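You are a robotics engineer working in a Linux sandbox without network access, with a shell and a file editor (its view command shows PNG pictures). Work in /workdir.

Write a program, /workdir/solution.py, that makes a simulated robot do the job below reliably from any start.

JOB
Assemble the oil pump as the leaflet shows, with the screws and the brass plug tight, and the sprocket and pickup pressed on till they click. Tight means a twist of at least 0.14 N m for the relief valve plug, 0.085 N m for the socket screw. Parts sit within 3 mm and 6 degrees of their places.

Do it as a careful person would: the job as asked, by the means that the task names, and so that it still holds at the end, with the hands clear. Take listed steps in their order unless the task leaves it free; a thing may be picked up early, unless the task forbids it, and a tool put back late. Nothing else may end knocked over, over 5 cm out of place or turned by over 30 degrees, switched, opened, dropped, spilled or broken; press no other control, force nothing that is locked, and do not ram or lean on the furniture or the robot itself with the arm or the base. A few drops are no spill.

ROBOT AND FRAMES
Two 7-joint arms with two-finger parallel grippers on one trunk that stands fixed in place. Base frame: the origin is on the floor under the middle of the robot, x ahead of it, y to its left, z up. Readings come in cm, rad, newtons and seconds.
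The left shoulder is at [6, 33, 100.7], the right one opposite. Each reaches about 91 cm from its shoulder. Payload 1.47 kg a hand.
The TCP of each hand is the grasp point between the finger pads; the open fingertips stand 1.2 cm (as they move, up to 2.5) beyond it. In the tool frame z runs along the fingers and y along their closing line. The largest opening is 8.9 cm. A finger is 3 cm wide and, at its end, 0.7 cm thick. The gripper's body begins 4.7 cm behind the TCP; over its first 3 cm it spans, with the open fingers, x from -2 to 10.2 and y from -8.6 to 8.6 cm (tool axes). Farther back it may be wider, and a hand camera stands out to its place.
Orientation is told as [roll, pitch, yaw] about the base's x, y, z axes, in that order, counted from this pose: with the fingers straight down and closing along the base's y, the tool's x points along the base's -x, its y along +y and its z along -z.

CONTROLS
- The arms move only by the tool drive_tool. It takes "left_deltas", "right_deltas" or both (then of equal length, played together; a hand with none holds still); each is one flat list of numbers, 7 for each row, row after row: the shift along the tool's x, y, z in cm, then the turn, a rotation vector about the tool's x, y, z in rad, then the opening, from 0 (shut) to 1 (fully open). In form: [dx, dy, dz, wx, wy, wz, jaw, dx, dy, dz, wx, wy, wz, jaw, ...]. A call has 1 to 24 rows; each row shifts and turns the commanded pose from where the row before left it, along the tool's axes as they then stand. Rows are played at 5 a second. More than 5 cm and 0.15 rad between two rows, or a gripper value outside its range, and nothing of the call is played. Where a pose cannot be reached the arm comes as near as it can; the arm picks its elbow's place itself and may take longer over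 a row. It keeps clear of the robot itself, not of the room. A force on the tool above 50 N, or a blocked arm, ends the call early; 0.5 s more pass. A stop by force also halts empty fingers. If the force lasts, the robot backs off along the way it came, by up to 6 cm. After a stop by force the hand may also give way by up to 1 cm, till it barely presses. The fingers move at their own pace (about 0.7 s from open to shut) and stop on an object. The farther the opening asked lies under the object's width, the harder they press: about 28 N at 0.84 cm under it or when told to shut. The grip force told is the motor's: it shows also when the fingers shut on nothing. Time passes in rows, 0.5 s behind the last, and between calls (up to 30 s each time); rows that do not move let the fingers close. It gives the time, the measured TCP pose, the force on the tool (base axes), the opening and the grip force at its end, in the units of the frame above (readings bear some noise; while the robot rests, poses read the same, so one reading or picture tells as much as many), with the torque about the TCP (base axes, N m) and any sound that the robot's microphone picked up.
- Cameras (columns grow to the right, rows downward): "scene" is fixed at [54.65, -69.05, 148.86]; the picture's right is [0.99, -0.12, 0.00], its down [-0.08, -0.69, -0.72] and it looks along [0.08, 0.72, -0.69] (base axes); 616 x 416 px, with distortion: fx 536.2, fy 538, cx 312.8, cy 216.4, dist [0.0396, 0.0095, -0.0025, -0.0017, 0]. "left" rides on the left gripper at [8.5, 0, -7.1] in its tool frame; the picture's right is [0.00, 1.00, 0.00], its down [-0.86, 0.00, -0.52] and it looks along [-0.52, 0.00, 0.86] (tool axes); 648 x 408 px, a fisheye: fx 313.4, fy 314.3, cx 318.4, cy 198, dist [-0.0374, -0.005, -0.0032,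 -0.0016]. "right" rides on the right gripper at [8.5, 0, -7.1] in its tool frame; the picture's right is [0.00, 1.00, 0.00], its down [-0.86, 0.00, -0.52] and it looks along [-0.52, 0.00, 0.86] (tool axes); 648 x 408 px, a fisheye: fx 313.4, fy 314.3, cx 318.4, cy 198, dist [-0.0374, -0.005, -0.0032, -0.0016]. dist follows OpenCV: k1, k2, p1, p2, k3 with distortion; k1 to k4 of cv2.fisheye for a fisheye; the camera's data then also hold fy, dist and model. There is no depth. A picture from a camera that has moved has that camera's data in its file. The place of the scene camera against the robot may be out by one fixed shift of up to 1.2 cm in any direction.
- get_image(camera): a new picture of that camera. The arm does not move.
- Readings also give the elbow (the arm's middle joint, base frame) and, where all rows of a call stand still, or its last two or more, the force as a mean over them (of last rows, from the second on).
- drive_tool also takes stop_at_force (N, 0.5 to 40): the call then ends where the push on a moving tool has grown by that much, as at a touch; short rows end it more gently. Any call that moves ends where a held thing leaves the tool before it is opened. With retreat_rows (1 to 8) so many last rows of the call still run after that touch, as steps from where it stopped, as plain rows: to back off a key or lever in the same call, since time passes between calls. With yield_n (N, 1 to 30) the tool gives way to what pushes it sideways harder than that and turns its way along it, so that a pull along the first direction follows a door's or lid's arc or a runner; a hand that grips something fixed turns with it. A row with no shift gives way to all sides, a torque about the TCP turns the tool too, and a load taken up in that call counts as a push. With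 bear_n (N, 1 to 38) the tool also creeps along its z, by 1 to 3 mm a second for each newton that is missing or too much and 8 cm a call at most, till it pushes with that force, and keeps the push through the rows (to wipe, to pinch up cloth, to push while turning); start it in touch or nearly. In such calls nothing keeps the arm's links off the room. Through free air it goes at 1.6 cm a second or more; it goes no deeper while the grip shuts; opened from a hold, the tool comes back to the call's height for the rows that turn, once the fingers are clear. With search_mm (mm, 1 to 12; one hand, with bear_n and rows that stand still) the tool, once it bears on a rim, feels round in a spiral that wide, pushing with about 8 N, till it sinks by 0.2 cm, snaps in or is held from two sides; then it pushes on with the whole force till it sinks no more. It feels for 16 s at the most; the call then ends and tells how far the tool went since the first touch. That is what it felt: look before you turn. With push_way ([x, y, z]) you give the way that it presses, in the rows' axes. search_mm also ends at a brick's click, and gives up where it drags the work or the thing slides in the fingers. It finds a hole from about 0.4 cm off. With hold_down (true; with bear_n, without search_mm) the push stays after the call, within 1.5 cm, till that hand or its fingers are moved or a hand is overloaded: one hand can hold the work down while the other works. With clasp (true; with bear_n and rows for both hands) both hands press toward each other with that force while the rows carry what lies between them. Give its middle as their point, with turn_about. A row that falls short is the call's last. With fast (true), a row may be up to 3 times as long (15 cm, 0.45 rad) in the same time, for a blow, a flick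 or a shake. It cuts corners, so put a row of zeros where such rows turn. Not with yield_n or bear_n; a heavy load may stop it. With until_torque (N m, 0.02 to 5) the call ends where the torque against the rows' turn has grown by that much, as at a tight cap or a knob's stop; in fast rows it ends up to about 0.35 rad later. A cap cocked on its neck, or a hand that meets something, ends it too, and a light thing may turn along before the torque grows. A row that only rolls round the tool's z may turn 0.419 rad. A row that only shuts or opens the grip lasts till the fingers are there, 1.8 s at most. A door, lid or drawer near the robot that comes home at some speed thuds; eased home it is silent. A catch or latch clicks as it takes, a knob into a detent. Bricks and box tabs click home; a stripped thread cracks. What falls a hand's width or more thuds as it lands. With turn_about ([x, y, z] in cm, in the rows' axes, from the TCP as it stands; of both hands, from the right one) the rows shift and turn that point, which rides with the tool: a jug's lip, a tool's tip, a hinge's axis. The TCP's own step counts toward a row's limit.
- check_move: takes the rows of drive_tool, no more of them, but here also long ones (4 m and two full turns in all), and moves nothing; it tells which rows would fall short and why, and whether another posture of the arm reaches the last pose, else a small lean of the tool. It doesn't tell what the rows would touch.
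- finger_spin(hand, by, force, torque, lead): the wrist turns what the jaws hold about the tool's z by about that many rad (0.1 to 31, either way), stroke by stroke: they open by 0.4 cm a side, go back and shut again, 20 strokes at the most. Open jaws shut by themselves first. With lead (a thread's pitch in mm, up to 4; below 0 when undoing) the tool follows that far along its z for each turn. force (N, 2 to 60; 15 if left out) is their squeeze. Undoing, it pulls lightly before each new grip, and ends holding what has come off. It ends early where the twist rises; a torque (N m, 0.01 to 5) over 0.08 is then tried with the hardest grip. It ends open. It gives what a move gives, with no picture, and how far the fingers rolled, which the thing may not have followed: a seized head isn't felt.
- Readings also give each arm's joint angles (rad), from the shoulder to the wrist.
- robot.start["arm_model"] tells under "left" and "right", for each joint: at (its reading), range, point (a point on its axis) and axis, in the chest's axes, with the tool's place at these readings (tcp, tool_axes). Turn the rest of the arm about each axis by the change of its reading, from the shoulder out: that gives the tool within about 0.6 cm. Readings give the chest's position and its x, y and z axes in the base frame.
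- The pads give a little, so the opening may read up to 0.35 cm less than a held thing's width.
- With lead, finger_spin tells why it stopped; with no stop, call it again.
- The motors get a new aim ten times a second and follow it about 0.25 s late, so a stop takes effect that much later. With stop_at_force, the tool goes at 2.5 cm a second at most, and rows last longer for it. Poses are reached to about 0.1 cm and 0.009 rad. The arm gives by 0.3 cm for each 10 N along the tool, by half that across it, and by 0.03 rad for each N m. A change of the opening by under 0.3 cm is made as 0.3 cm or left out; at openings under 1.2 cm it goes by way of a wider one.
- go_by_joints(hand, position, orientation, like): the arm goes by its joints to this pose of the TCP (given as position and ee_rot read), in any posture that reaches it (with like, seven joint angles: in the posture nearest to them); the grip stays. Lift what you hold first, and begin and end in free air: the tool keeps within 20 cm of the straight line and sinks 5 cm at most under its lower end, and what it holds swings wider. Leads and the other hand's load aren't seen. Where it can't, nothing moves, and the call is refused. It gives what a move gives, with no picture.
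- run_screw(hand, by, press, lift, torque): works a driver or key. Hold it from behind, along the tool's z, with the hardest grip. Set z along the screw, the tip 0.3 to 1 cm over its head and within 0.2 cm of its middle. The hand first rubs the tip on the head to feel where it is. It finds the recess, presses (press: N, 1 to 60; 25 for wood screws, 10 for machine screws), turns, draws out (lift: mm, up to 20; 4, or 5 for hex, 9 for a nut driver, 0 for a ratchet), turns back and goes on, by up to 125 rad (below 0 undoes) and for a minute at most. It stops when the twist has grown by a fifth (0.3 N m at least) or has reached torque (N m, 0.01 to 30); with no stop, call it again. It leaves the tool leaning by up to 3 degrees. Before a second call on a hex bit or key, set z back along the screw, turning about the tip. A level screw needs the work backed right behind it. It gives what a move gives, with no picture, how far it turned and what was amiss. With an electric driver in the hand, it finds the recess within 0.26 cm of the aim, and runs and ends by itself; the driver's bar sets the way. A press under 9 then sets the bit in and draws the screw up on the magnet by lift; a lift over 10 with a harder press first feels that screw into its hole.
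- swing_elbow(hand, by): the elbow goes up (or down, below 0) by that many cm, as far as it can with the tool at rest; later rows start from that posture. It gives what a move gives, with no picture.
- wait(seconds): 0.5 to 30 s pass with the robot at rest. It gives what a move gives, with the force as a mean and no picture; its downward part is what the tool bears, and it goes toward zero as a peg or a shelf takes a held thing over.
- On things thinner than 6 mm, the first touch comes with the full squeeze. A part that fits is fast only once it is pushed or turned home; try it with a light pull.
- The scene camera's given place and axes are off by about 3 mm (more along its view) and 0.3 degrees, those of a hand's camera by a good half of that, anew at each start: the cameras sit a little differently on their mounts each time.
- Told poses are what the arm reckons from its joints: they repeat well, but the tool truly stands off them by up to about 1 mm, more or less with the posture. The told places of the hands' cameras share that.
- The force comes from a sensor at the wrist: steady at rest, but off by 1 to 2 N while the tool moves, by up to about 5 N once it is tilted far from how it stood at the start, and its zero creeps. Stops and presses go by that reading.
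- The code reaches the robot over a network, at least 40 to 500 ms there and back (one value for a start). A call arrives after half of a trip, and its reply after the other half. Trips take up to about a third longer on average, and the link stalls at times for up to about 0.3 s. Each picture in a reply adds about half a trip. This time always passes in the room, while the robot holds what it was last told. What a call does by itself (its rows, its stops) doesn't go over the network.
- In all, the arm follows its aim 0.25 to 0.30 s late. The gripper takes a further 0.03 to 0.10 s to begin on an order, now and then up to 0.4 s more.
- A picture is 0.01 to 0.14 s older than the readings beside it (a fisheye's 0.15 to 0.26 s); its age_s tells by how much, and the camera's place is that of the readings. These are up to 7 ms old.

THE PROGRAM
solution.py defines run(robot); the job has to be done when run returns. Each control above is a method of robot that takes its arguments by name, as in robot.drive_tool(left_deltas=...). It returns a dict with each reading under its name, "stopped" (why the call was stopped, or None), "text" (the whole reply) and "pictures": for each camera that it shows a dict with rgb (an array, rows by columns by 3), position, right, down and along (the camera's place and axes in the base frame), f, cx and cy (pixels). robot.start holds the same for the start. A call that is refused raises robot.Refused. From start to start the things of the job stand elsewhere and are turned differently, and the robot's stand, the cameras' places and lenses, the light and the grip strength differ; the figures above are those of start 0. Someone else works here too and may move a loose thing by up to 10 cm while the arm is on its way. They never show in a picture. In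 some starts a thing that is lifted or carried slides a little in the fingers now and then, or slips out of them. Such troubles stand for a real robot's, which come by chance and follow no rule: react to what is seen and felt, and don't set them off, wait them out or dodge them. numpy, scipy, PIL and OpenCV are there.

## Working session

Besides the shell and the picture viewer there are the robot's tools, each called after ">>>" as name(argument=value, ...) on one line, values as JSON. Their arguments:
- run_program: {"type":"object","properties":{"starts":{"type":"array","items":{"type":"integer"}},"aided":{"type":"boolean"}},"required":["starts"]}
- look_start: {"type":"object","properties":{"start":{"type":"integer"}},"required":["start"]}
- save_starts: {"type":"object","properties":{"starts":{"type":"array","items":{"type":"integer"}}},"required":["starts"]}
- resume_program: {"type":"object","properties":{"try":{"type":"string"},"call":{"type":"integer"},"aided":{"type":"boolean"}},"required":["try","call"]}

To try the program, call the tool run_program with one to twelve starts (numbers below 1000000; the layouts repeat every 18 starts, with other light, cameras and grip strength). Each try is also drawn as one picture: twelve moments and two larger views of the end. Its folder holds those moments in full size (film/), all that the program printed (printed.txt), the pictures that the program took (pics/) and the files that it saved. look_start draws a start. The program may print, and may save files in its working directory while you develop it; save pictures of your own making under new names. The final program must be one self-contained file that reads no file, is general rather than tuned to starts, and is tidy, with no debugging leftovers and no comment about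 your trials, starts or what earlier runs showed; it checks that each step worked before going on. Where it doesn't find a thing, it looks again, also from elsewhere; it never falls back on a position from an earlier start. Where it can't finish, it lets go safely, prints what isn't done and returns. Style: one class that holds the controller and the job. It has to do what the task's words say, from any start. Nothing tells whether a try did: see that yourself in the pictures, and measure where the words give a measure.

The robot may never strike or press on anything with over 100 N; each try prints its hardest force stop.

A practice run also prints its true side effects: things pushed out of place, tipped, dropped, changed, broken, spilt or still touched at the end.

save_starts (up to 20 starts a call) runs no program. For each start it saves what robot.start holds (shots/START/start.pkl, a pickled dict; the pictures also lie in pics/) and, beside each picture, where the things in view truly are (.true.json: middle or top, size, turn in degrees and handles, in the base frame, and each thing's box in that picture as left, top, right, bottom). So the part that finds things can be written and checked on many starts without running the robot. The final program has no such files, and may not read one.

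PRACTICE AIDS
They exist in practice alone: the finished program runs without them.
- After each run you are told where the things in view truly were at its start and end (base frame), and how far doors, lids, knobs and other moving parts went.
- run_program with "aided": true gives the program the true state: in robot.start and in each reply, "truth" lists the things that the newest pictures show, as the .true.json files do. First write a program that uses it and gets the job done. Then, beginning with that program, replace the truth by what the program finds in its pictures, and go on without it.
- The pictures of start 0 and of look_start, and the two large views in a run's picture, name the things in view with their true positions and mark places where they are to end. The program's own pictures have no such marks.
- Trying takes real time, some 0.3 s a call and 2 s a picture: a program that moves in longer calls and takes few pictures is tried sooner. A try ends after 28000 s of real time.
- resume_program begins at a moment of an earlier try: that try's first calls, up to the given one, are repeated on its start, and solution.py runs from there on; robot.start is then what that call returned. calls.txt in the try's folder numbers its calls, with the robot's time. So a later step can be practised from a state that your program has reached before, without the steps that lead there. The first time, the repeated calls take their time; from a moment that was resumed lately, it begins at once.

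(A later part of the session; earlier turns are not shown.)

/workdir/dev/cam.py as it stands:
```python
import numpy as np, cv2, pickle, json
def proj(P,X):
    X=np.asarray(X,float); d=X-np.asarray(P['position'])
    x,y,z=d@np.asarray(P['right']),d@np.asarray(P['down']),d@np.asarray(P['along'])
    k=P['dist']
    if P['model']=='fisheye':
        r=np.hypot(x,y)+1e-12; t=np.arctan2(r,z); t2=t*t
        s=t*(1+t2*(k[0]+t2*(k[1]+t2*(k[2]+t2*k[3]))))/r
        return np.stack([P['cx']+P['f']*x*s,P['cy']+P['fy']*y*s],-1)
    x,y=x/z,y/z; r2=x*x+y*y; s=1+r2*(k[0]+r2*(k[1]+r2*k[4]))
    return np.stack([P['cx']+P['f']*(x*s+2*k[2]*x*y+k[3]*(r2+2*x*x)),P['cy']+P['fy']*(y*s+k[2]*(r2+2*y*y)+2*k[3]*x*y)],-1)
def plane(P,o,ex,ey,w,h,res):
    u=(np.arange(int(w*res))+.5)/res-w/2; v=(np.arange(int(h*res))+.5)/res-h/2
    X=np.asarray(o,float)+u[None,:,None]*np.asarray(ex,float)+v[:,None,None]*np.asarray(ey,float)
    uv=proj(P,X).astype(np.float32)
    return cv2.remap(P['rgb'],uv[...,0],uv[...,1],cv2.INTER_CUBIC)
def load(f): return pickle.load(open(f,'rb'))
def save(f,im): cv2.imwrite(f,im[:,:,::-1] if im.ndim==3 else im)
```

>>> run_program(starts=[159,160,161,162,163,164,165,166,167,168,169,170])

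```text
start 159: the program ran to its end; ended at 2148 s after 998 calls; force stops 0; side effects: none; picture: runs/049_start159/film.png
truly, at the start (base frame, cm): pump housing middle [71.2, -2.6, 76.7], turned -77.0 degrees; dowel pin middle [59.0, 23.0, 75.9], turned -90.0 degrees; dowel pin middle [59.0, 19.0, 75.9], turned -90.0 degrees; idler spindle middle [59.0, 14.5, 76.2], turned -90.0 degrees; idler gear middle [81.1, 9.8, 75.1], turned -123.0 degrees; drive gear middle [64.0, 14.5, 78.2], turned -90.0 degrees; relief plunger middle [64.0, 23.0, 75.6], turned -90.0 degrees; relief spring middle [64.0, 19.0, 75.8], turned -90.0 degrees; pump cover middle [72.3, 25.3, 75.3], turned -74.0 degrees; socket screw middle [58.9, -18.1, 75.8], turned -90.0 degrees; socket screw middle [58.9, -21.7, 75.8], turned -90.0 degrees; socket screw middle [58.9, -25.3, 75.8], turned -90.0 degrees; socket screw middle [58.9, -28.9, 75.8], turned -90.0 degrees; relief valve plug middle [63.9, -18.7, 75.8], turned -90.0 degrees; drive sprocket middle [82.7, -6.9, 74.8], turned -66.0 degrees; oil pickup middle [63.9, -23.9, 77.9], turned -90.0 degrees
truly, at the end (base frame, cm): pump housing middle [61.0, -2.7, 76.7], turned -94.0 degrees; dowel pin middle [61.5, 3.0, 77.6], turned -95.0 degrees; dowel pin middle [60.8, -5.7, 77.6], turned -95.0 degrees; idler spindle middle [61.0, -2.9, 75.8], turned -97.0 degrees; idler gear middle [61.0, -2.9, 76.3], turned 84.0 degrees; drive gear middle [61.2, 0.2, 77.9], turned -77.0 degrees; pump cover middle [61.1, -1.4, 78.7], turned -94.0 degrees; socket screw middle [63.3, -5.8, 77.7], turned 29.0 degrees; socket screw middle [59.0, 3.1, 77.7], turned -112.0 degrees; socket screw middle [64.0, 2.8, 77.7],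 turned -113.0 degrees; socket screw middle [58.3, -5.4, 77.7], turned -128.0 degrees; relief valve plug middle [60.7, -7.9, 79.7], turned 135.0 degrees; drive sprocket middle [61.2, 0.2, 81.0], turned 168.0 degrees; oil pickup middle [58.9, -2.6, 80.8], turned -100.0 degrees; t-handle hex key middle [75.5, -26.3, 79.7], turned -90.0 degrees; yellow scrap tray middle [72.5, 45.5, 75.5], turned -90.0 degrees
set screw 1: the screw slipped out of the right hand
The pump is assembled.

start 160: the program ran to its end; ended at 2056 s after 1154 calls; force stops 0; side effects: none; picture: runs/049_start160/film.png
truly, at the start (base frame, cm): pump housing middle [73.9, -1.5, 76.7], turned -112.0 degrees; dowel pin middle [59.0, 23.0, 75.9], turned -90.0 degrees; dowel pin middle [59.0, 19.0, 75.9], turned -90.0 degrees; idler spindle middle [59.0, 14.5, 76.2], turned -90.0 degrees; idler gear middle [60.4, 4.2, 75.1], turned -65.0 degrees; drive gear middle [64.0, 14.5, 78.2], turned -90.0 degrees; relief plunger middle [64.0, 23.0, 75.6], turned -90.0 degrees; relief spring middle [64.0, 19.0, 75.8], turned -90.0 degrees; pump cover middle [74.0, 23.3, 75.3], turned -99.0 degrees; socket screw middle [58.9, -18.1, 75.8], turned -90.0 degrees; socket screw middle [58.9, -21.7, 75.8], turned -90.0 degrees; socket screw middle [58.9, -25.3, 75.8], turned -90.0 degrees; socket screw middle [58.9, -28.9, 75.8], turned -90.0 degrees; relief valve plug middle [63.9, -18.7, 75.8], turned -90.0 degrees; drive sprocket middle [61.0, -3.4, 74.8], turned -91.0 degrees; oil pickup middle [63.9, -23.9, 77.9], turned -90.0 degrees
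truly, at the end (base frame, cm): pump housing middle [60.6, -2.8, 76.7], turned -95.0 degrees; dowel pin middle [61.1, 3.0, 77.6], turned -95.0 degrees; dowel pin middle [60.3, -5.8, 77.6], turned -94.0 degrees; idler spindle middle [60.5, -3.0, 75.8], turned -92.0 degrees; idler gear middle [60.5, -3.0, 76.3], turned -59.0 degrees; drive gear middle [60.8, 0.2, 77.9], turned -78.0 degrees; pump cover middle [60.7, -1.4, 78.7], turned -95.0 degrees; socket screw middle [62.8, -5.9, 77.7], turned -109.0 degrees; socket screw middle [63.6, 2.6, 77.7], turned -120.0 degrees; socket screw middle [57.8, -5.5, 77.7], turned -121.0 degrees; relief valve plug middle [60.1, -8.0, 79.7], turned -151.0 degrees; drive sprocket middle [60.8, 0.2, 81.0], turned 152.0 degrees; oil pickup middle [58.5, -2.7, 80.8], turned 172.0 degrees; t-handle hex key middle [75.5, -26.4, 79.7], turned -89.0 degrees; yellow scrap tray middle [72.5, 45.5, 75.5], turned -90.0 degrees; pad pin middle [59.0, 60.7, 75.9], turned 0.0 degrees
screw in the plug: the plug slipped out of the right hand
press on the sprocket: the sprocket slipped out of the right hand
press in the pickup: the pickup slipped out of the right hand
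press in the pickup: the right hand did not get hold of the pickup
The pump is assembled.

start 161: the program ran to its end; ended at 1627 s after 906 calls; force stops 0; side effects: none; picture: runs/049_start161/film.png
truly, at the start (base frame, cm): pump housing middle [72.9, -2.2, 76.7], turned -116.0 degrees; dowel pin middle [59.0, 23.0, 75.9], turned -90.0 degrees; dowel pin middle [59.0, 19.0, 75.9], turned -90.0 degrees; idler spindle middle [59.0, 14.5, 76.2], turned -90.0 degrees; idler gear middle [70.8, 13.9, 75.1], turned -82.0 degrees; drive gear middle [64.0, 14.5, 78.2], turned -90.0 degrees; relief plunger middle [64.0, 23.0, 75.6], turned -90.0 degrees; relief spring middle [64.0, 19.0, 75.8], turned -90.0 degrees; pump cover middle [78.0, 24.1, 75.3], turned -52.0 degrees; socket screw middle [58.9, -18.1, 75.8], turned -90.0 degrees; socket screw middle [58.9, -21.7, 75.8], turned -90.0 degrees; socket screw middle [58.9, -25.3, 75.8], turned -90.0 degrees; socket screw middle [58.9, -28.9, 75.8], turned -90.0 degrees; relief valve plug middle [63.9, -18.7, 75.8], turned -90.0 degrees; drive sprocket middle [75.6, -17.9, 74.8], turned -83.0 degrees; oil pickup middle [63.9, -23.9, 77.9], turned -90.0 degrees
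truly, at the end (base frame, cm): pump housing middle [60.8, -2.4, 76.7], turned -96.0 degrees; dowel pin middle [61.4, 3.3, 77.6], turned -90.0 degrees; dowel pin middle [60.5, -5.4, 77.6], turned -96.0 degrees; idler spindle middle [60.8, -2.7, 75.8], turned -96.0 degrees; idler gear middle [60.7, -2.7, 76.3], turned 156.0 degrees; drive gear middle [61.1, 0.5, 77.9], turned -79.0 degrees; pump cover middle [60.9, -1.0, 78.7], turned -96.0 degrees; socket screw middle [63.0, -5.6, 77.7], turned -120.0 degrees; socket screw middle [63.9, 2.9, 77.7], turned -117.0 degrees; socket screw middle [58.0, -5.1, 77.7], turned -113.0 degrees; relief valve plug middle [60.3, -7.6, 79.7], turned -151.0 degrees; drive sprocket middle [61.1, 0.5, 81.0], turned 172.0 degrees; oil pickup middle [58.7, -2.2, 80.8], turned -96.0 degrees; t-handle hex key middle [75.5, -26.3, 79.7], turned -90.0 degrees; yellow scrap tray middle [72.5, 45.5, 75.5], turned -90.0 degrees
fit the spindle: the left arm was stopped on its way: stopped in row 3 (left hand): the force on the tool changed by as much as was asked; the commanded pose now lies on the row's line, as far along as the tool got
The pump is assembled.

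start 162: the program ran to its end; ended at 1676 s after 917 calls; force stops 0; side effects: none; picture: runs/049_start162/film.png
truly, at the start (base frame, cm): pump housing middle [72.6, -1.0, 76.7], turned -119.0 degrees; dowel pin middle [59.0, 23.0, 75.9], turned -90.0 degrees; dowel pin middle [59.0, 19.0, 75.9], turned -90.0 degrees; idler spindle middle [59.0, 14.5, 76.2], turned -90.0 degrees; idler gear middle [72.1, 12.6, 75.1], turned -88.0 degrees; drive gear middle [64.0, 14.5, 78.2], turned -90.0 degrees; relief plunger middle [64.0, 23.0, 75.6], turned -90.0 degrees; relief spring middle [64.0, 19.0, 75.8], turned -90.0 degrees; pump cover middle [72.6, 22.9, 75.3], turned -86.0 degrees; socket screw middle [58.9, -18.1, 75.8], turned -90.0 degrees; socket screw middle [58.9, -21.7, 75.8], turned -90.0 degrees; socket screw middle [58.9, -25.3, 75.8], turned -90.0 degrees; socket screw middle [58.9, -28.9, 75.8], turned -90.0 degrees; relief valve plug middle [63.9, -18.7, 75.8], turned -90.0 degrees; drive sprocket middle [59.4, -1.8, 74.8], turned -130.0 degrees; oil pickup middle [63.9, -23.9, 77.9], turned -90.0 degrees
truly, at the end (base frame, cm): pump housing middle [60.6, -2.5, 76.7], turned -93.0 degrees; dowel pin middle [60.9, 3.2, 77.6], turned -93.0 degrees; dowel pin middle [60.4, -5.6, 77.6], turned -84.0 degrees; idler spindle middle [60.6, -2.8, 75.8], turned -93.0 degrees; idler gear middle [60.6, -2.8, 76.3], turned 122.0 degrees; drive gear middle [60.7, 0.4, 77.9], turned -75.0 degrees; pump cover middle [60.7, -1.2, 78.7], turned -93.0 degrees; socket screw middle [63.0, -5.6, 77.7], turned -111.0 degrees; socket screw middle [63.4, 3.0, 77.7], turned -112.0 degrees; socket screw middle [58.0, -5.4, 77.7], turned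 -113.0 degrees; relief valve plug middle [60.3, -7.8, 79.7], turned 52.0 degrees; drive sprocket middle [60.7, 0.4, 81.0], turned -52.0 degrees; oil pickup middle [58.5, -2.5, 80.8], turned -93.0 degrees; t-handle hex key middle [75.5, -26.3, 79.7], turned -90.0 degrees; yellow scrap tray middle [72.5, 45.5, 75.5], turned -90.0 degrees; pad pin middle [59.0, 60.7, 75.9], turned 0.0 degrees
The pump is assembled.

start 163: the program ran to its end; ended at 1781 s after 994 calls; force stops 0; side effects: none; picture: runs/049_start163/film.png
truly, at the start (base frame, cm): pump housing middle [70.2, -1.7, 76.7], turned -85.0 degrees; dowel pin middle [59.0, 23.0, 75.9], turned -90.0 degrees; dowel pin middle [59.0, 19.0, 75.9], turned -90.0 degrees; idler spindle middle [59.0, 14.5, 76.2], turned -90.0 degrees; idler gear middle [80.3, -0.6, 75.1], turned -87.0 degrees; drive gear middle [64.0, 14.5, 78.2], turned -90.0 degrees; relief plunger middle [64.0, 23.0, 75.6], turned -90.0 degrees; relief spring middle [64.0, 19.0, 75.8], turned -90.0 degrees; pump cover middle [83.4, 10.1, 75.3], turned -77.0 degrees; socket screw middle [58.9, -18.1, 75.8], turned -90.0 degrees; socket screw middle [58.9, -21.7, 75.8], turned -90.0 degrees; socket screw middle [58.9, -25.3, 75.8], turned -90.0 degrees; socket screw middle [58.9, -28.9, 75.8], turned -90.0 degrees; relief valve plug middle [63.9, -18.7, 75.8], turned -90.0 degrees; drive sprocket middle [73.1, -12.6, 74.8], turned -81.0 degrees; oil pickup middle [63.9, -23.9, 77.9], turned -90.0 degrees
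truly, at the end (base frame, cm): pump housing middle [60.9, -2.3, 76.7], turned -97.0 degrees; dowel pin middle [61.6, 3.5, 77.6], turned -88.0 degrees; dowel pin middle [60.5, -5.3, 77.6], turned -92.0 degrees; idler spindle middle [60.8, -2.5, 75.8], turned -96.0 degrees; idler gear middle [60.8, -2.5, 76.3], turned -134.0 degrees; drive gear middle [61.2, 0.7, 77.9], turned -77.0 degrees; pump cover middle [61.0, -0.9, 78.7], turned -97.0 degrees; socket screw middle [63.0, -5.5, 77.7], turned -118.0 degrees; socket screw middle [59.1, 3.7, 77.7], turned -112.0 degrees; socket screw middle [64.1, 3.1, 77.7], turned -115.0 degrees; socket screw middle [58.0, -4.9, 77.7], turned -112.0 degrees; relief valve plug middle [60.2, -7.5, 79.7], turned -154.0 degrees; drive sprocket middle [61.2, 0.7, 81.0], turned 170.0 degrees; oil pickup middle [58.8, -2.0, 80.8], turned -97.0 degrees; t-handle hex key middle [75.5, -26.3, 79.7], turned -90.0 degrees; yellow scrap tray middle [72.5, 45.5, 75.5], turned -90.0 degrees
The pump is assembled.

start 164: the program ran to its end; ended at 2150 s after 978 calls; force stops 0; side effects: none; picture: runs/049_start164/film.png
truly, at the start (base frame, cm): pump housing middle [68.6, -2.0, 76.7], turned -67.0 degrees; dowel pin middle [59.0, 23.0, 75.9], turned -90.0 degrees; dowel pin middle [59.0, 19.0, 75.9], turned -90.0 degrees; idler spindle middle [59.0, 14.5, 76.2], turned -90.0 degrees; idler gear middle [72.8, 14.1, 75.1], turned -69.0 degrees; drive gear middle [64.0, 14.5, 78.2], turned -90.0 degrees; relief plunger middle [64.0, 23.0, 75.6], turned -90.0 degrees; relief spring middle [64.0, 19.0, 75.8], turned -90.0 degrees; pump cover middle [82.3, 11.9, 75.3], turned -91.0 degrees; socket screw middle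 [58.9, -18.1, 75.8], turned -90.0 degrees; socket screw middle [58.9, -21.7, 75.8], turned -90.0 degrees; socket screw middle [58.9, -25.3, 75.8], turned -90.0 degrees; socket screw middle [58.9, -28.9, 75.8], turned -90.0 degrees; relief valve plug middle [63.9, -18.7, 75.8], turned -90.0 degrees; drive sprocket middle [69.7, -17.0, 74.8], turned -107.0 degrees; oil pickup middle [63.9, -23.9, 77.9], turned -90.0 degrees
truly, at the end (base frame, cm): pump housing middle [61.0, -2.6, 76.7], turned -95.0 degrees; dowel pin middle [61.5, 3.1, 77.6], turned -105.0 degrees; dowel pin middle [60.8, -5.7, 77.6], turned -95.0 degrees; idler spindle middle [61.0, -2.9, 75.8], turned -105.0 degrees; idler gear middle [61.0, -2.8, 76.3], turned -55.0 degrees; drive gear middle [61.2, 0.3, 77.9], turned -77.0 degrees; pump cover middle [61.1, -1.3, 78.7], turned -95.0 degrees; socket screw middle [63.3, -5.8, 77.7], turned -123.0 degrees; socket screw middle [59.0, 3.2, 77.7], turned -108.0 degrees; socket screw middle [64.0, 2.8, 77.7], turned -110.0 degrees; socket screw middle [58.3, -5.4, 77.7], turned -109.0 degrees; relief valve plug middle [60.6, -7.9, 79.7], turned -146.0 degrees; drive sprocket middle [61.2, 0.3, 81.0], turned 99.0 degrees; oil pickup middle [58.9, -2.5, 80.8], turned 162.0 degrees; t-handle hex key middle [75.3, -26.3, 79.7], turned -90.0 degrees; yellow scrap tray middle [72.5, 45.5, 75.5], turned -90.0 degrees
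press in the pickup: the pickup slipped out of the right hand
The pump is assembled.

start 165: the program ran to its end; ended at 1793 s after 919 calls; force stops 0; side effects: none; picture: runs/049_start165/film.png
truly, at the start (base frame, cm): pump housing middle [69.2, -1.1, 76.7], turned -57.0 degrees; dowel pin middle [59.0, 23.0, 75.9], turned -90.0 degrees; dowel pin middle [59.0, 19.0, 75.9], turned -90.0 degrees; idler spindle middle [59.0, 14.5, 76.2], turned -90.0 degrees; idler gear middle [73.4, 10.5, 75.1], turned -96.0 degrees; drive gear middle [64.0, 14.5, 78.2], turned -90.0 degrees; relief plunger middle [64.0, 23.0, 75.6], turned -90.0 degrees; relief spring middle [64.0, 19.0, 75.8], turned -90.0 degrees; pump cover middle [72.4, 21.1, 75.3], turned -84.0 degrees; socket screw middle [58.9, -18.1, 75.8], turned -90.0 degrees; socket screw middle [58.9, -21.7, 75.8], turned -90.0 degrees; socket screw middle [58.9, -25.3, 75.8], turned -90.0 degrees; socket screw middle [58.9, -28.9, 75.8], turned -90.0 degrees; relief valve plug middle [63.9, -18.7, 75.8], turned -90.0 degrees; drive sprocket middle [75.4, -16.2, 74.8], turned -91.0 degrees; oil pickup middle [63.9, -23.9, 77.9], turned -90.0 degrees
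truly, at the end (base frame, cm): pump housing middle [60.7, -2.9, 76.7], turned -93.0 degrees; dowel pin middle [61.0, 2.9, 77.6], turned -94.0 degrees; dowel pin middle [60.5, -5.9, 77.6], turned -104.0 degrees; idler spindle middle [60.6, -3.2, 75.8], turned -89.0 degrees; idler gear middle [60.6, -3.2, 76.3], turned -94.0 degrees; drive gear middle [60.8, 0.0, 77.9], turned -76.0 degrees; pump cover middle [60.7, -1.6, 78.7], turned -94.0 degrees; socket screw middle [63.0, -6.0, 77.7], turned -113.0 degrees; socket screw middle [63.5, 2.6, 77.7], turned -118.0 degrees; socket screw middle [58.0, -5.7, 77.7], turned -116.0 degrees; relief valve plug middle [60.4, -8.1, 79.7], turned 49.0 degrees; drive sprocket middle [60.8, 0.0, 81.0], turned 151.0 degrees; oil pickup middle [58.6, -2.8, 80.8], turned -94.0 degrees; t-handle hex key middle [75.5, -26.4, 79.7], turned -90.0 degrees; yellow scrap tray middle [72.5, 45.5, 75.5], turned -90.0 degrees
The pump is assembled.

start 166: the program ran to its end; ended at 1600 s after 912 calls; force stops 0; side effects: none; picture: runs/049_start166/film.png
truly, at the start (base frame, cm): pump housing middle [74.3, -2.7, 76.7], turned -114.0 degrees; dowel pin middle [59.0, 23.0, 75.9], turned -90.0 degrees; dowel pin middle [59.0, 19.0, 75.9], turned -90.0 degrees; idler spindle middle [59.0, 14.5, 76.2], turned -90.0 degrees; idler gear middle [64.7, 5.0, 75.1], turned -96.0 degrees; drive gear middle [64.0, 14.5, 78.2], turned -90.0 degrees; relief plunger middle [64.0, 22.9, 75.6], turned -84.0 degrees; relief spring middle [64.0, 19.0, 75.8], turned -90.0 degrees; pump cover middle [77.3, 24.7, 75.3], turned -75.0 degrees; socket screw middle [58.9, -18.1, 75.8], turned -90.0 degrees; socket screw middle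 [58.9, -21.7, 75.8], turned -90.0 degrees; socket screw middle [58.9, -25.3, 75.8], turned -90.0 degrees; socket screw middle [58.9, -28.9, 75.8], turned -90.0 degrees; relief valve plug middle [63.9, -18.7, 75.8], turned -90.0 degrees; drive sprocket middle [64.3, -3.2, 74.8], turned -121.0 degrees; oil pickup middle [63.9, -23.9, 77.9], turned -90.0 degrees
truly, at the end (base frame, cm): pump housing middle [60.5, -2.3, 76.7], turned -95.0 degrees; dowel pin middle [60.9, 3.4, 77.6], turned -105.0 degrees; dowel pin middle [60.2, -5.3, 77.6], turned -87.0 degrees; idler spindle middle [60.5, -2.6, 75.8], turned -93.0 degrees; idler gear middle [60.5, -2.6, 76.3], turned -94.0 degrees; drive gear middle [60.7, 0.6, 77.9], turned -78.0 degrees; pump cover middle [60.6, -1.0, 78.7], turned -95.0 degrees; socket screw middle [62.8, -5.5, 77.7], turned -123.0 degrees; socket screw middle [63.4, 3.1, 77.7], turned -108.0 degrees; socket screw middle [57.8, -5.1, 77.7], turned -123.0 degrees; relief valve plug middle [60.1, -7.5, 79.7], turned -141.0 degrees; drive sprocket middle [60.7, 0.6, 81.0], turned 124.0 degrees; oil pickup middle [58.4, -2.2, 80.8], turned -95.0 degrees; yellow scrap tray middle [72.5, 45.5, 75.5], turned -90.0 degrees
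The pump is assembled.

start 167: the program ran to its end; ended at 2380 s after 1167 calls; force stops 1, the hardest at 51 N; side effects: none; picture: runs/049_start167/film.png
truly, at the start (base frame, cm): pump housing middle [73.8, -2.3, 76.7], turned -95.0 degrees; dowel pin middle [59.0, 23.0, 75.9], turned -90.0 degrees; dowel pin middle [59.0, 19.0, 75.9], turned -90.0 degrees; idler spindle middle [59.0, 14.5, 76.2], turned -90.0 degrees; idler gear middle [61.2, 3.8, 75.1], turned -72.0 degrees; drive gear middle [64.0, 14.5, 78.2], turned -90.0 degrees; relief plunger middle [64.0, 23.0, 75.6], turned -90.0 degrees; relief spring middle [64.0, 19.0, 75.8], turned -90.0 degrees; pump cover middle [75.7, 25.5, 75.3], turned -57.0 degrees; socket screw middle [58.9, -18.1, 75.8], turned -90.0 degrees; socket screw middle [58.9, -21.7, 75.8], turned -90.0 degrees; socket screw middle [58.9, -25.3, 75.8], turned -90.0 degrees; socket screw middle [58.9, -28.9, 75.8], turned -90.0 degrees; relief valve plug middle [63.9, -18.7, 75.8], turned -90.0 degrees; drive sprocket middle [79.5, -16.2, 74.8], turned -108.0 degrees; oil pickup middle [63.9, -23.9, 77.9], turned -90.0 degrees
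truly, at the end (base frame, cm): pump housing middle [60.8, -2.6, 76.7], turned -96.0 degrees; dowel pin middle [61.4, 3.1, 77.6], turned -99.0 degrees; dowel pin middle [60.5, -5.6, 77.6], turned -86.0 degrees; idler spindle middle [60.8, -2.9, 75.8], turned -95.0 degrees; idler gear middle [60.8, -2.9, 76.3], turned 120.0 degrees; drive gear middle [61.1, 0.3, 77.9], turned -78.0 degrees; pump cover middle [60.9, -1.3, 78.7], turned -96.0 degrees; socket screw middle [63.0, -5.8, 77.7], turned -106.0 degrees; socket screw middle [63.9, 2.7, 77.7], turned -112.0 degrees; socket screw middle [58.0, -5.3, 77.7], turned -110.0 degrees; relief valve plug middle [60.2, -7.9, 79.7], turned -144.0 degrees; drive sprocket middle [61.1, 0.3, 81.0], turned 46.0 degrees; oil pickup middle [58.7, -2.4, 80.8], turned -96.0 degrees; t-handle hex key middle [75.4, -26.4, 79.7], turned -90.0 degrees; yellow scrap tray middle [72.5, 45.5, 75.5], turned -90.0 degrees
press on the sprocket: the sprocket does not go into its place
The pump is assembled.

start 168: the program ran to its end; ended at 1650 s after 918 calls; force stops 0; side effects: none; picture: runs/049_start168/film.png
truly, at the start (base frame, cm): pump housing middle [74.0, -4.7, 76.7], turned -86.0 degrees; dowel pin middle [59.0, 23.0, 75.9], turned -90.0 degrees; dowel pin middle [59.0, 19.0, 75.9], turned -90.0 degrees; idler spindle middle [59.0, 14.5, 76.2], turned -90.0 degrees; idler gear middle [65.0, 0.6, 75.1], turned -95.0 degrees; drive gear middle [64.0, 14.5, 78.2], turned -90.0 degrees; relief plunger middle [64.0, 23.0, 75.6], turned -90.0 degrees; relief spring middle [64.0, 19.0, 75.8], turned -90.0 degrees; pump cover middle [87.3, 19.1, 75.3], turned -57.0 degrees; socket screw middle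 [58.9, -18.1, 75.8], turned -90.0 degrees; socket screw middle [58.9, -21.7, 75.8], turned -90.0 degrees; socket screw middle [58.9, -25.3, 75.8], turned -90.0 degrees; socket screw middle [58.9, -28.9, 75.8], turned -90.0 degrees; relief valve plug middle [63.9, -18.7, 75.8], turned -90.0 degrees; drive sprocket middle [73.5, -17.6, 74.8], turned -97.0 degrees; oil pickup middle [63.9, -23.9, 77.9], turned -90.0 degrees
truly, at the end (base frame, cm): pump housing middle [60.9, -2.7, 76.7], turned -94.0 degrees; dowel pin middle [61.3, 3.1, 77.6], turned -106.0 degrees; dowel pin middle [60.6, -5.7, 77.6], turned -107.0 degrees; idler spindle middle [60.8, -3.0, 75.8], turned -91.0 degrees; idler gear middle [60.8, -3.0, 76.3], turned -93.0 degrees; drive gear middle [61.1, 0.3, 77.9], turned -76.0 degrees; pump cover middle [60.9, -1.4, 78.7], turned -94.0 degrees; socket screw middle [63.1, -5.8, 77.7], turned -105.0 degrees; socket screw middle [58.8, 3.1, 77.7], turned -126.0 degrees; socket screw middle [63.8, 2.7, 77.7], turned -111.0 degrees; socket screw middle [58.1, -5.5, 77.7], turned -130.0 degrees; relief valve plug middle [60.5, -7.9, 79.7], turned -153.0 degrees; drive sprocket middle [61.1, 0.3, 81.0], turned 147.0 degrees; oil pickup middle [58.7, -2.6, 80.8], turned -94.0 degrees; t-handle hex key middle [75.5, -26.3, 79.7], turned -90.0 degrees; yellow scrap tray middle [72.5, 45.5, 75.5], turned -90.0 degrees
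The pump is assembled.

start 169: the program ran to its end; ended at 1761 s after 878 calls; force stops 0; side effects: none; picture: runs/049_start169/film.png
truly, at the start (base frame, cm): pump housing middle [71.3, -4.3, 76.7], turned -69.0 degrees; dowel pin middle [59.0, 23.0, 75.9], turned -90.0 degrees; dowel pin middle [59.0, 19.0, 75.9], turned -90.0 degrees; idler spindle middle [59.0, 14.5, 76.2], turned -90.0 degrees; idler gear middle [64.4, 7.8, 75.1], turned -120.0 degrees; drive gear middle [64.0, 14.5, 78.2], turned -90.0 degrees; relief plunger middle [64.0, 23.0, 75.6], turned -90.0 degrees; relief spring middle [64.0, 19.0, 75.8], turned -90.0 degrees; pump cover middle [81.2, 20.9, 75.3], turned -101.0 degrees; socket screw middle [58.9, -18.1, 75.8], turned -90.0 degrees; socket screw middle [58.9, -21.7, 75.8], turned -90.0 degrees; socket screw middle [58.9, -25.3, 75.8], turned -90.0 degrees; socket screw middle [58.9, -28.9, 75.8], turned -90.0 degrees; relief valve plug middle [63.9, -18.7, 75.8], turned -90.0 degrees; drive sprocket middle [60.6, -12.7, 74.8], turned -100.0 degrees; oil pickup middle [63.9, -23.9, 77.9], turned -90.0 degrees
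truly, at the end (base frame, cm): pump housing middle [60.4, -2.3, 76.7], turned -87.0 degrees; dowel pin middle [60.1, 3.5, 77.6], turned -85.0 degrees; dowel pin middle [60.5, -5.3, 77.7], turned -77.0 degrees; idler spindle middle [60.3, -2.5, 75.8], turned -90.0 degrees; idler gear middle [60.3, -2.5, 76.3], turned 92.0 degrees; drive gear middle [60.2, 0.7, 77.9], turned -69.0 degrees; pump cover middle [60.3, -0.9, 78.7], turned -88.0 degrees; socket screw middle [63.0, -5.1, 77.7], turned -106.0 degrees; socket screw middle [62.6, 3.5, 77.7], turned -106.0 degrees; socket screw middle [58.0, -5.3, 77.7], turned -107.0 degrees; relief valve plug middle [60.6, -7.5, 79.7], turned 156.0 degrees; drive sprocket middle [60.2, 0.7, 81.0], turned -24.0 degrees; oil pickup middle [58.2, -2.4, 80.8], turned -87.0 degrees; t-handle hex key middle [75.6, -26.4, 79.7], turned -90.0 degrees; yellow scrap tray middle [72.5, 45.5, 75.5], turned -90.0 degrees
The pump is assembled.

start 170: the program ran to its end; ended at 1813 s after 933 calls; force stops 0; side effects: none; picture: runs/049_start170/film.png
truly, at the start (base frame, cm): pump housing middle [67.2, 0.6, 76.7], turned -83.0 degrees; dowel pin middle [59.0, 23.0, 75.9], turned -90.0 degrees; dowel pin middle [59.0, 19.0, 75.9], turned -90.0 degrees; idler spindle middle [59.0, 14.5, 76.2], turned -90.0 degrees; idler gear middle [75.9, 9.4, 75.1], turned -83.0 degrees; drive gear middle [64.0, 14.5, 78.2], turned -90.0 degrees; relief plunger middle [64.0, 23.0, 75.6], turned -90.0 degrees; relief spring middle [64.0, 19.0, 75.8], turned -90.0 degrees; pump cover middle [72.3, 27.0, 75.3], turned -70.0 degrees; socket screw middle [58.9, -18.1, 75.8], turned -90.0 degrees; socket screw middle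 [58.9, -21.7, 75.8], turned -90.0 degrees; socket screw middle [58.9, -25.3, 75.8], turned -90.0 degrees; socket screw middle [58.9, -28.9, 75.8], turned -90.0 degrees; relief valve plug middle [63.9, -18.7, 75.8], turned -90.0 degrees; drive sprocket middle [79.4, -17.1, 74.8], turned -116.0 degrees; oil pickup middle [63.9, -23.9, 77.9], turned -90.0 degrees
truly, at the end (base frame, cm): pump housing middle [61.3, -2.5, 76.7], turned -99.0 degrees; dowel pin middle [62.1, 3.2, 77.6], turned -92.0 degrees; dowel pin middle [60.7, -5.5, 77.6], turned -110.0 degrees; idler spindle middle [61.2, -2.7, 75.8], turned -98.0 degrees; idler gear middle [61.2, -2.7, 76.3], turned 118.0 degrees; drive gear middle [61.7, 0.5, 77.9], turned -82.0 degrees; pump cover middle [61.4, -1.1, 78.7], turned -99.0 degrees; socket screw middle [63.3, -5.8, 77.7], turned -117.0 degrees; socket screw middle [59.7, 3.5, 77.7], turned -123.0 degrees; socket screw middle [64.6, 2.7, 77.7], turned -118.0 degrees; socket screw middle [58.3, -5.0, 77.7], turned -117.0 degrees; relief valve plug middle [60.4, -7.6, 79.7], turned -152.0 degrees; drive sprocket middle [61.7, 0.5, 81.0], turned 119.0 degrees; oil pickup middle [59.2, -2.2, 80.8], turned -99.0 degrees; t-handle hex key middle [75.6, -26.3, 79.7], turned -90.0 degrees; yellow scrap tray middle [72.5, 45.5, 75.5], turned -90.0 degrees
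The pump is assembled.
```

View /workdir/runs/049_start166/film.png

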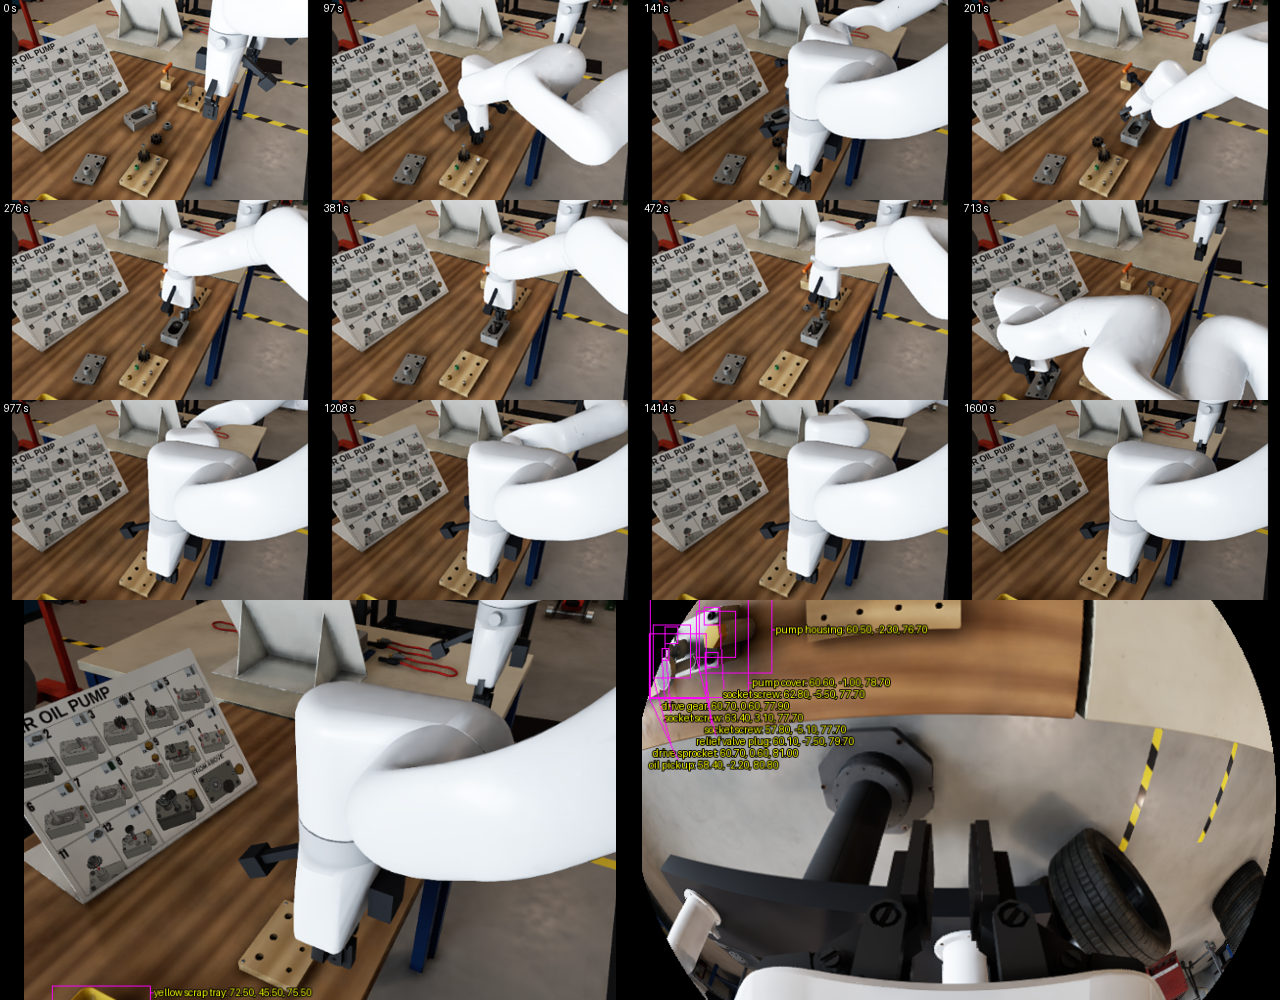

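```bash
cd /workdir/runs/049_start167; ls; ls pics | wc -l; ls pics | tail -8; ls film; cat /workdir/dev/mont.py; grep -n -i "force\|stop" calls.txt | head -5
```

```text
calls.txt
film
film.png
pics
printed.txt
solution.py
150
882_right.json
882_right.png
892_right.json
892_right.png
895_right.json
895_right.png
965_right.json
965_right.png
00_0s.png
01_113s.png
02_161s.png
03_251s.png
04_390s.png
05_539s.png
06_867s.png
07_1129s.png
08_1397s.png
09_1727s.png
10_2018s.png
11_2380s.png
import sys; sys.path.insert(0,'/workdir/dev')
from cam import *
def mont(ims,cols,f='/workdir/dev/v.png',sc=1):
    ims=list(ims)
    H=max(i.shape[0] for i in ims);W=max(i.shape[1] for i in ims)
    ims=[np.pad(i,((0,H-i.shape[0]),(0,W-i.shape[1]),(0,0))) for i in ims]
    while len(ims)%cols: ims.append(ims[0]*0)
    m=np.vstack([np.hstack(ims[i:i+cols]) for i in range(0,len(ims),cols)])
    save(f,cv2.resize(m,None,fx=sc,fy=sc,interpolation=cv2.INTER_CUBIC))
def crop(P,X,r,sc=4,gam=1):
    u,v=proj(P,X); im=cv2.getRectSubPix(P['rgb'],(2*r,2*r),(float(u),float(v)))
    im=cv2.resize(im,None,fx=sc,fy=sc,interpolation=cv2.INTER_CUBIC)
    return (255*(im/255.)**gam).astype(np.uint8)
```

```bash
cd /workdir/dev; cat > fin.py <<'E'
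import sys,glob,os,cv2,numpy as np
run=sys.argv[1]; k=int(sys.argv[2]); ims=[]
for r in sorted(glob.glob(f'/workdir/runs/{run}_*')):
    fs=sorted([f for f in glob.glob(r+'/pics/*.png') if 'scene' not in f],key=lambda f:int(os.path.basename(f).split('_')[0]))
    im=cv2.imread(fs[k])[0:330,90:560].copy(); im=(255*(im/255.)**0.75).astype(np.uint8); cv2.putText(im,r[-3:]+' '+os.path.basename(fs[k])[:-4],(4,16),0,0.55,(0,255,255),1); ims.append(im)
while len(ims)%4: ims.append(ims[0]*0)
cv2.imwrite(sys.argv[3],np.vstack([np.hstack(ims[i:i+4]) for i in range(0,len(ims),4)]))
E
python3 fin.py 049 -1 v.png; python3 fin.py 049 -2 v2.png
```

```text
(no output)
```

View /workdir/dev/v.png

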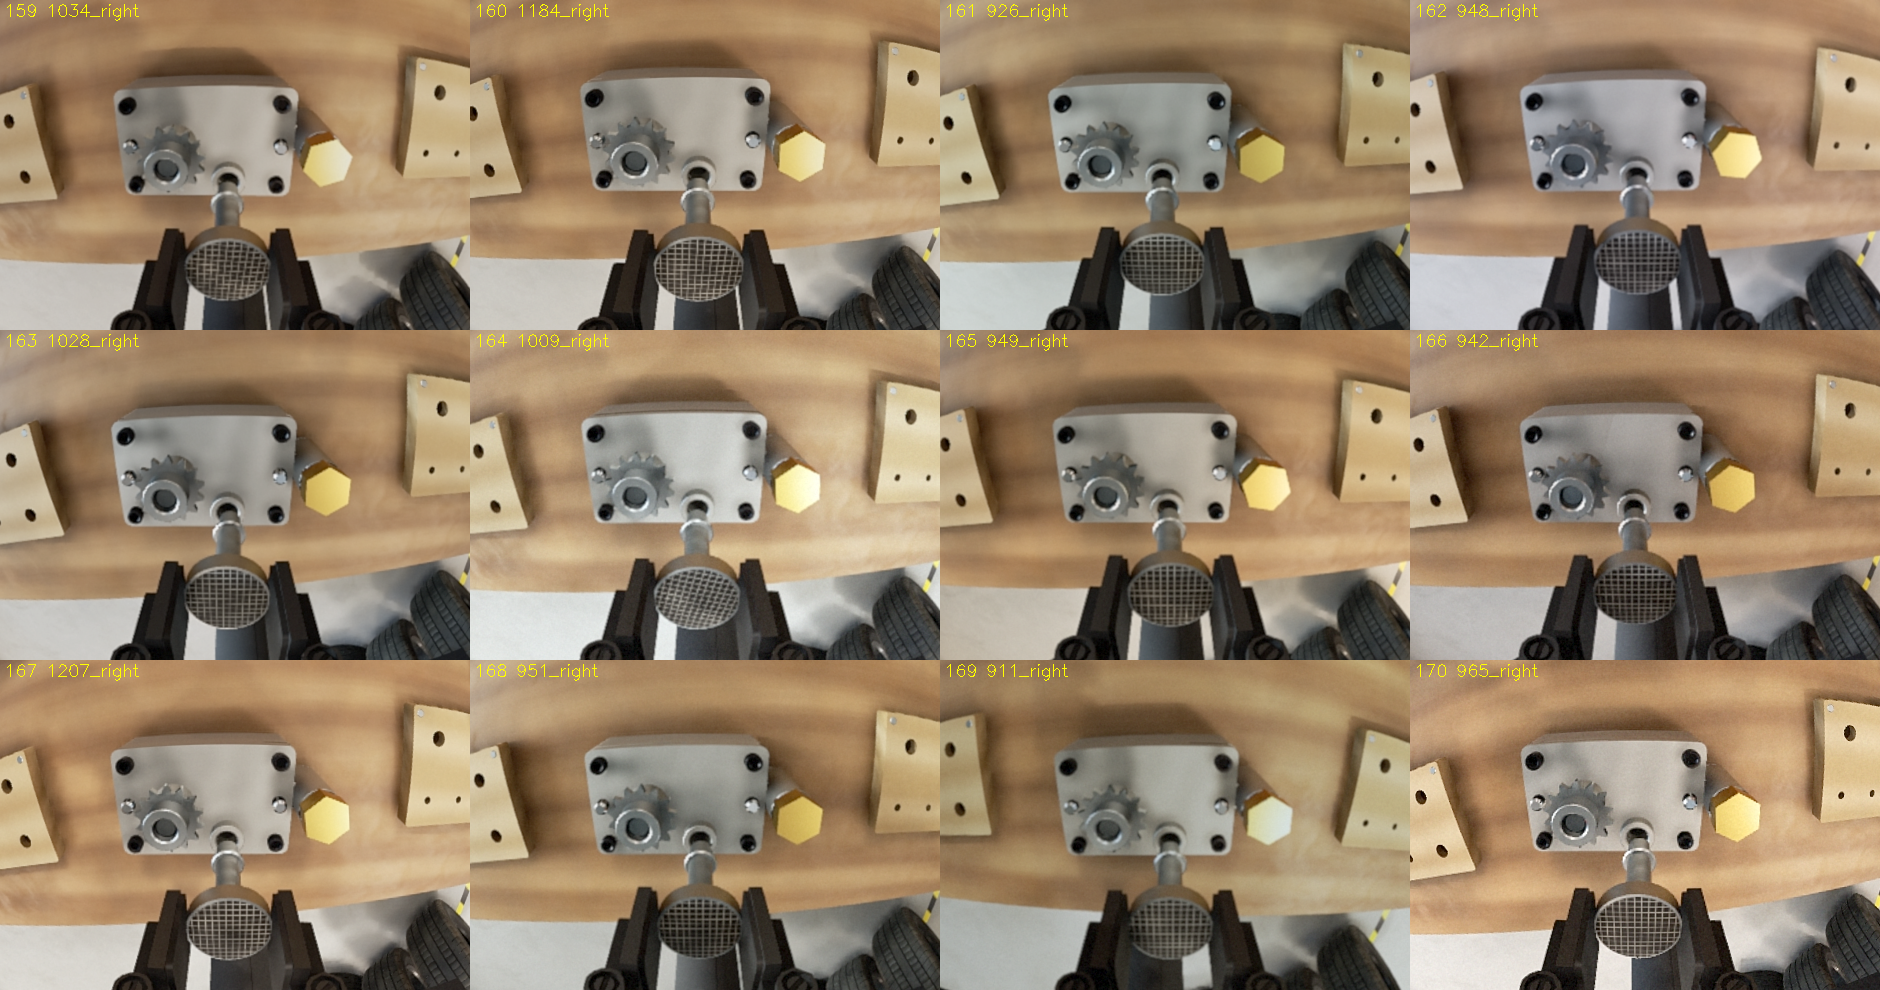

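```bash
cd /workdir/dev; for s in 167 161 166; do ls ../runs/049_start$s/pics/*.png | xargs -n1 basename | sort -n | sed 's/.png//; s/_left/l/; s/_right/r/' | tr '\n' ' '; echo; done
cat > pp.py <<'E'
import sys,glob,os,cv2,numpy as np
ims=[]
for a in sys.argv[1:]:
    r,ks=a.split(':'); r=glob.glob(f'/workdir/runs/{r}')[0]
    fs=sorted([f for f in glob.glob(r+'/pics/*.png') if 'scene' not in f],key=lambda f:int(os.path.basename(f).split('_')[0]))
    for k in map(int,ks.split(',')):
        f=fs[k] if k<0 else [f for f in fs if int(os.path.basename(f).split('_')[0])==k][0]
        im=cv2.imread(f)[0:360,60:590].copy(); im=(255*(im/255.)**0.75).astype(np.uint8); cv2.putText(im,r[-3:]+' '+os.path.basename(f)[:-4],(4,16),0,0.55,(0,255,255),1); ims.append(im)
while len(ims)%3: ims.append(ims[0]*0)
cv2.imwrite('/workdir/dev/v.png',np.vstack([np.hstack(ims[i:i+3]) for i in range(0,len(ims),3)]))
E
python3 pp.py 049_start167:-16,-15,-14,-13,-12,-11,-10,-9,-4,-3 049_start166:-5,-2
```

```text
000l 000r 000_scene 006l 011r 015r 021l 037l 042r 059r 062r 077r 081r 084r 088r 092l 096l 099l 104l 116l 136l 144l 149l 172l 185l 188l 207l 221l 255l 268l 300l 313l 336l 347l 365l 372r 384r 415l 422l 430l 433l 435l 472r 484r 497r 508r 520r 532r 544r 556r 568r 619r 672r 675r 726r 780r 793r 796r 808r 822r 836r 851r 865r 878r 882r 892r 895r 965r 1148r 1157r 1163r 1172r 1175r 1195r 1207r 
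000l 000r 000_scene 006l 011r 015r 019r 035r 050r 054r 057r 061r 066l 069l 073l 087r 091l 095l 099r 106l 118l 138l 146l 151l 168l 180l 183l 207l 219l 251l 263l 298l 310l 335l 346l 365l 372r 383r 410l 417l 420l 429l 432l 434l 471r 482r 495r 507r 522r 533r 545r 557r 572r 626r 678r 681r 729r 775r 787r 790r 803r 818r 833r 849r 865r 880r 883r 891r 894r 914r 926r 
000l 000r 000_scene 006l 011r 015r 021l 036l 041r 057r 060r 076r 090r 094r 097r 101r 105l 109l 112l 116l 129l 149l 158l 161l 185l 198l 201l 225l 237l 272l 285l 318l 330l 347l 359l 379l 385r 397r 424l 431l 434l 447l 450l 464l 467l 469l 504r 516r 528r 540r 552r 564r 577r 588r 604r 652r 711r 756r 809r 824r 827r 840r 854r 866r 882r 897r 906r 909r 930r 942r 
```

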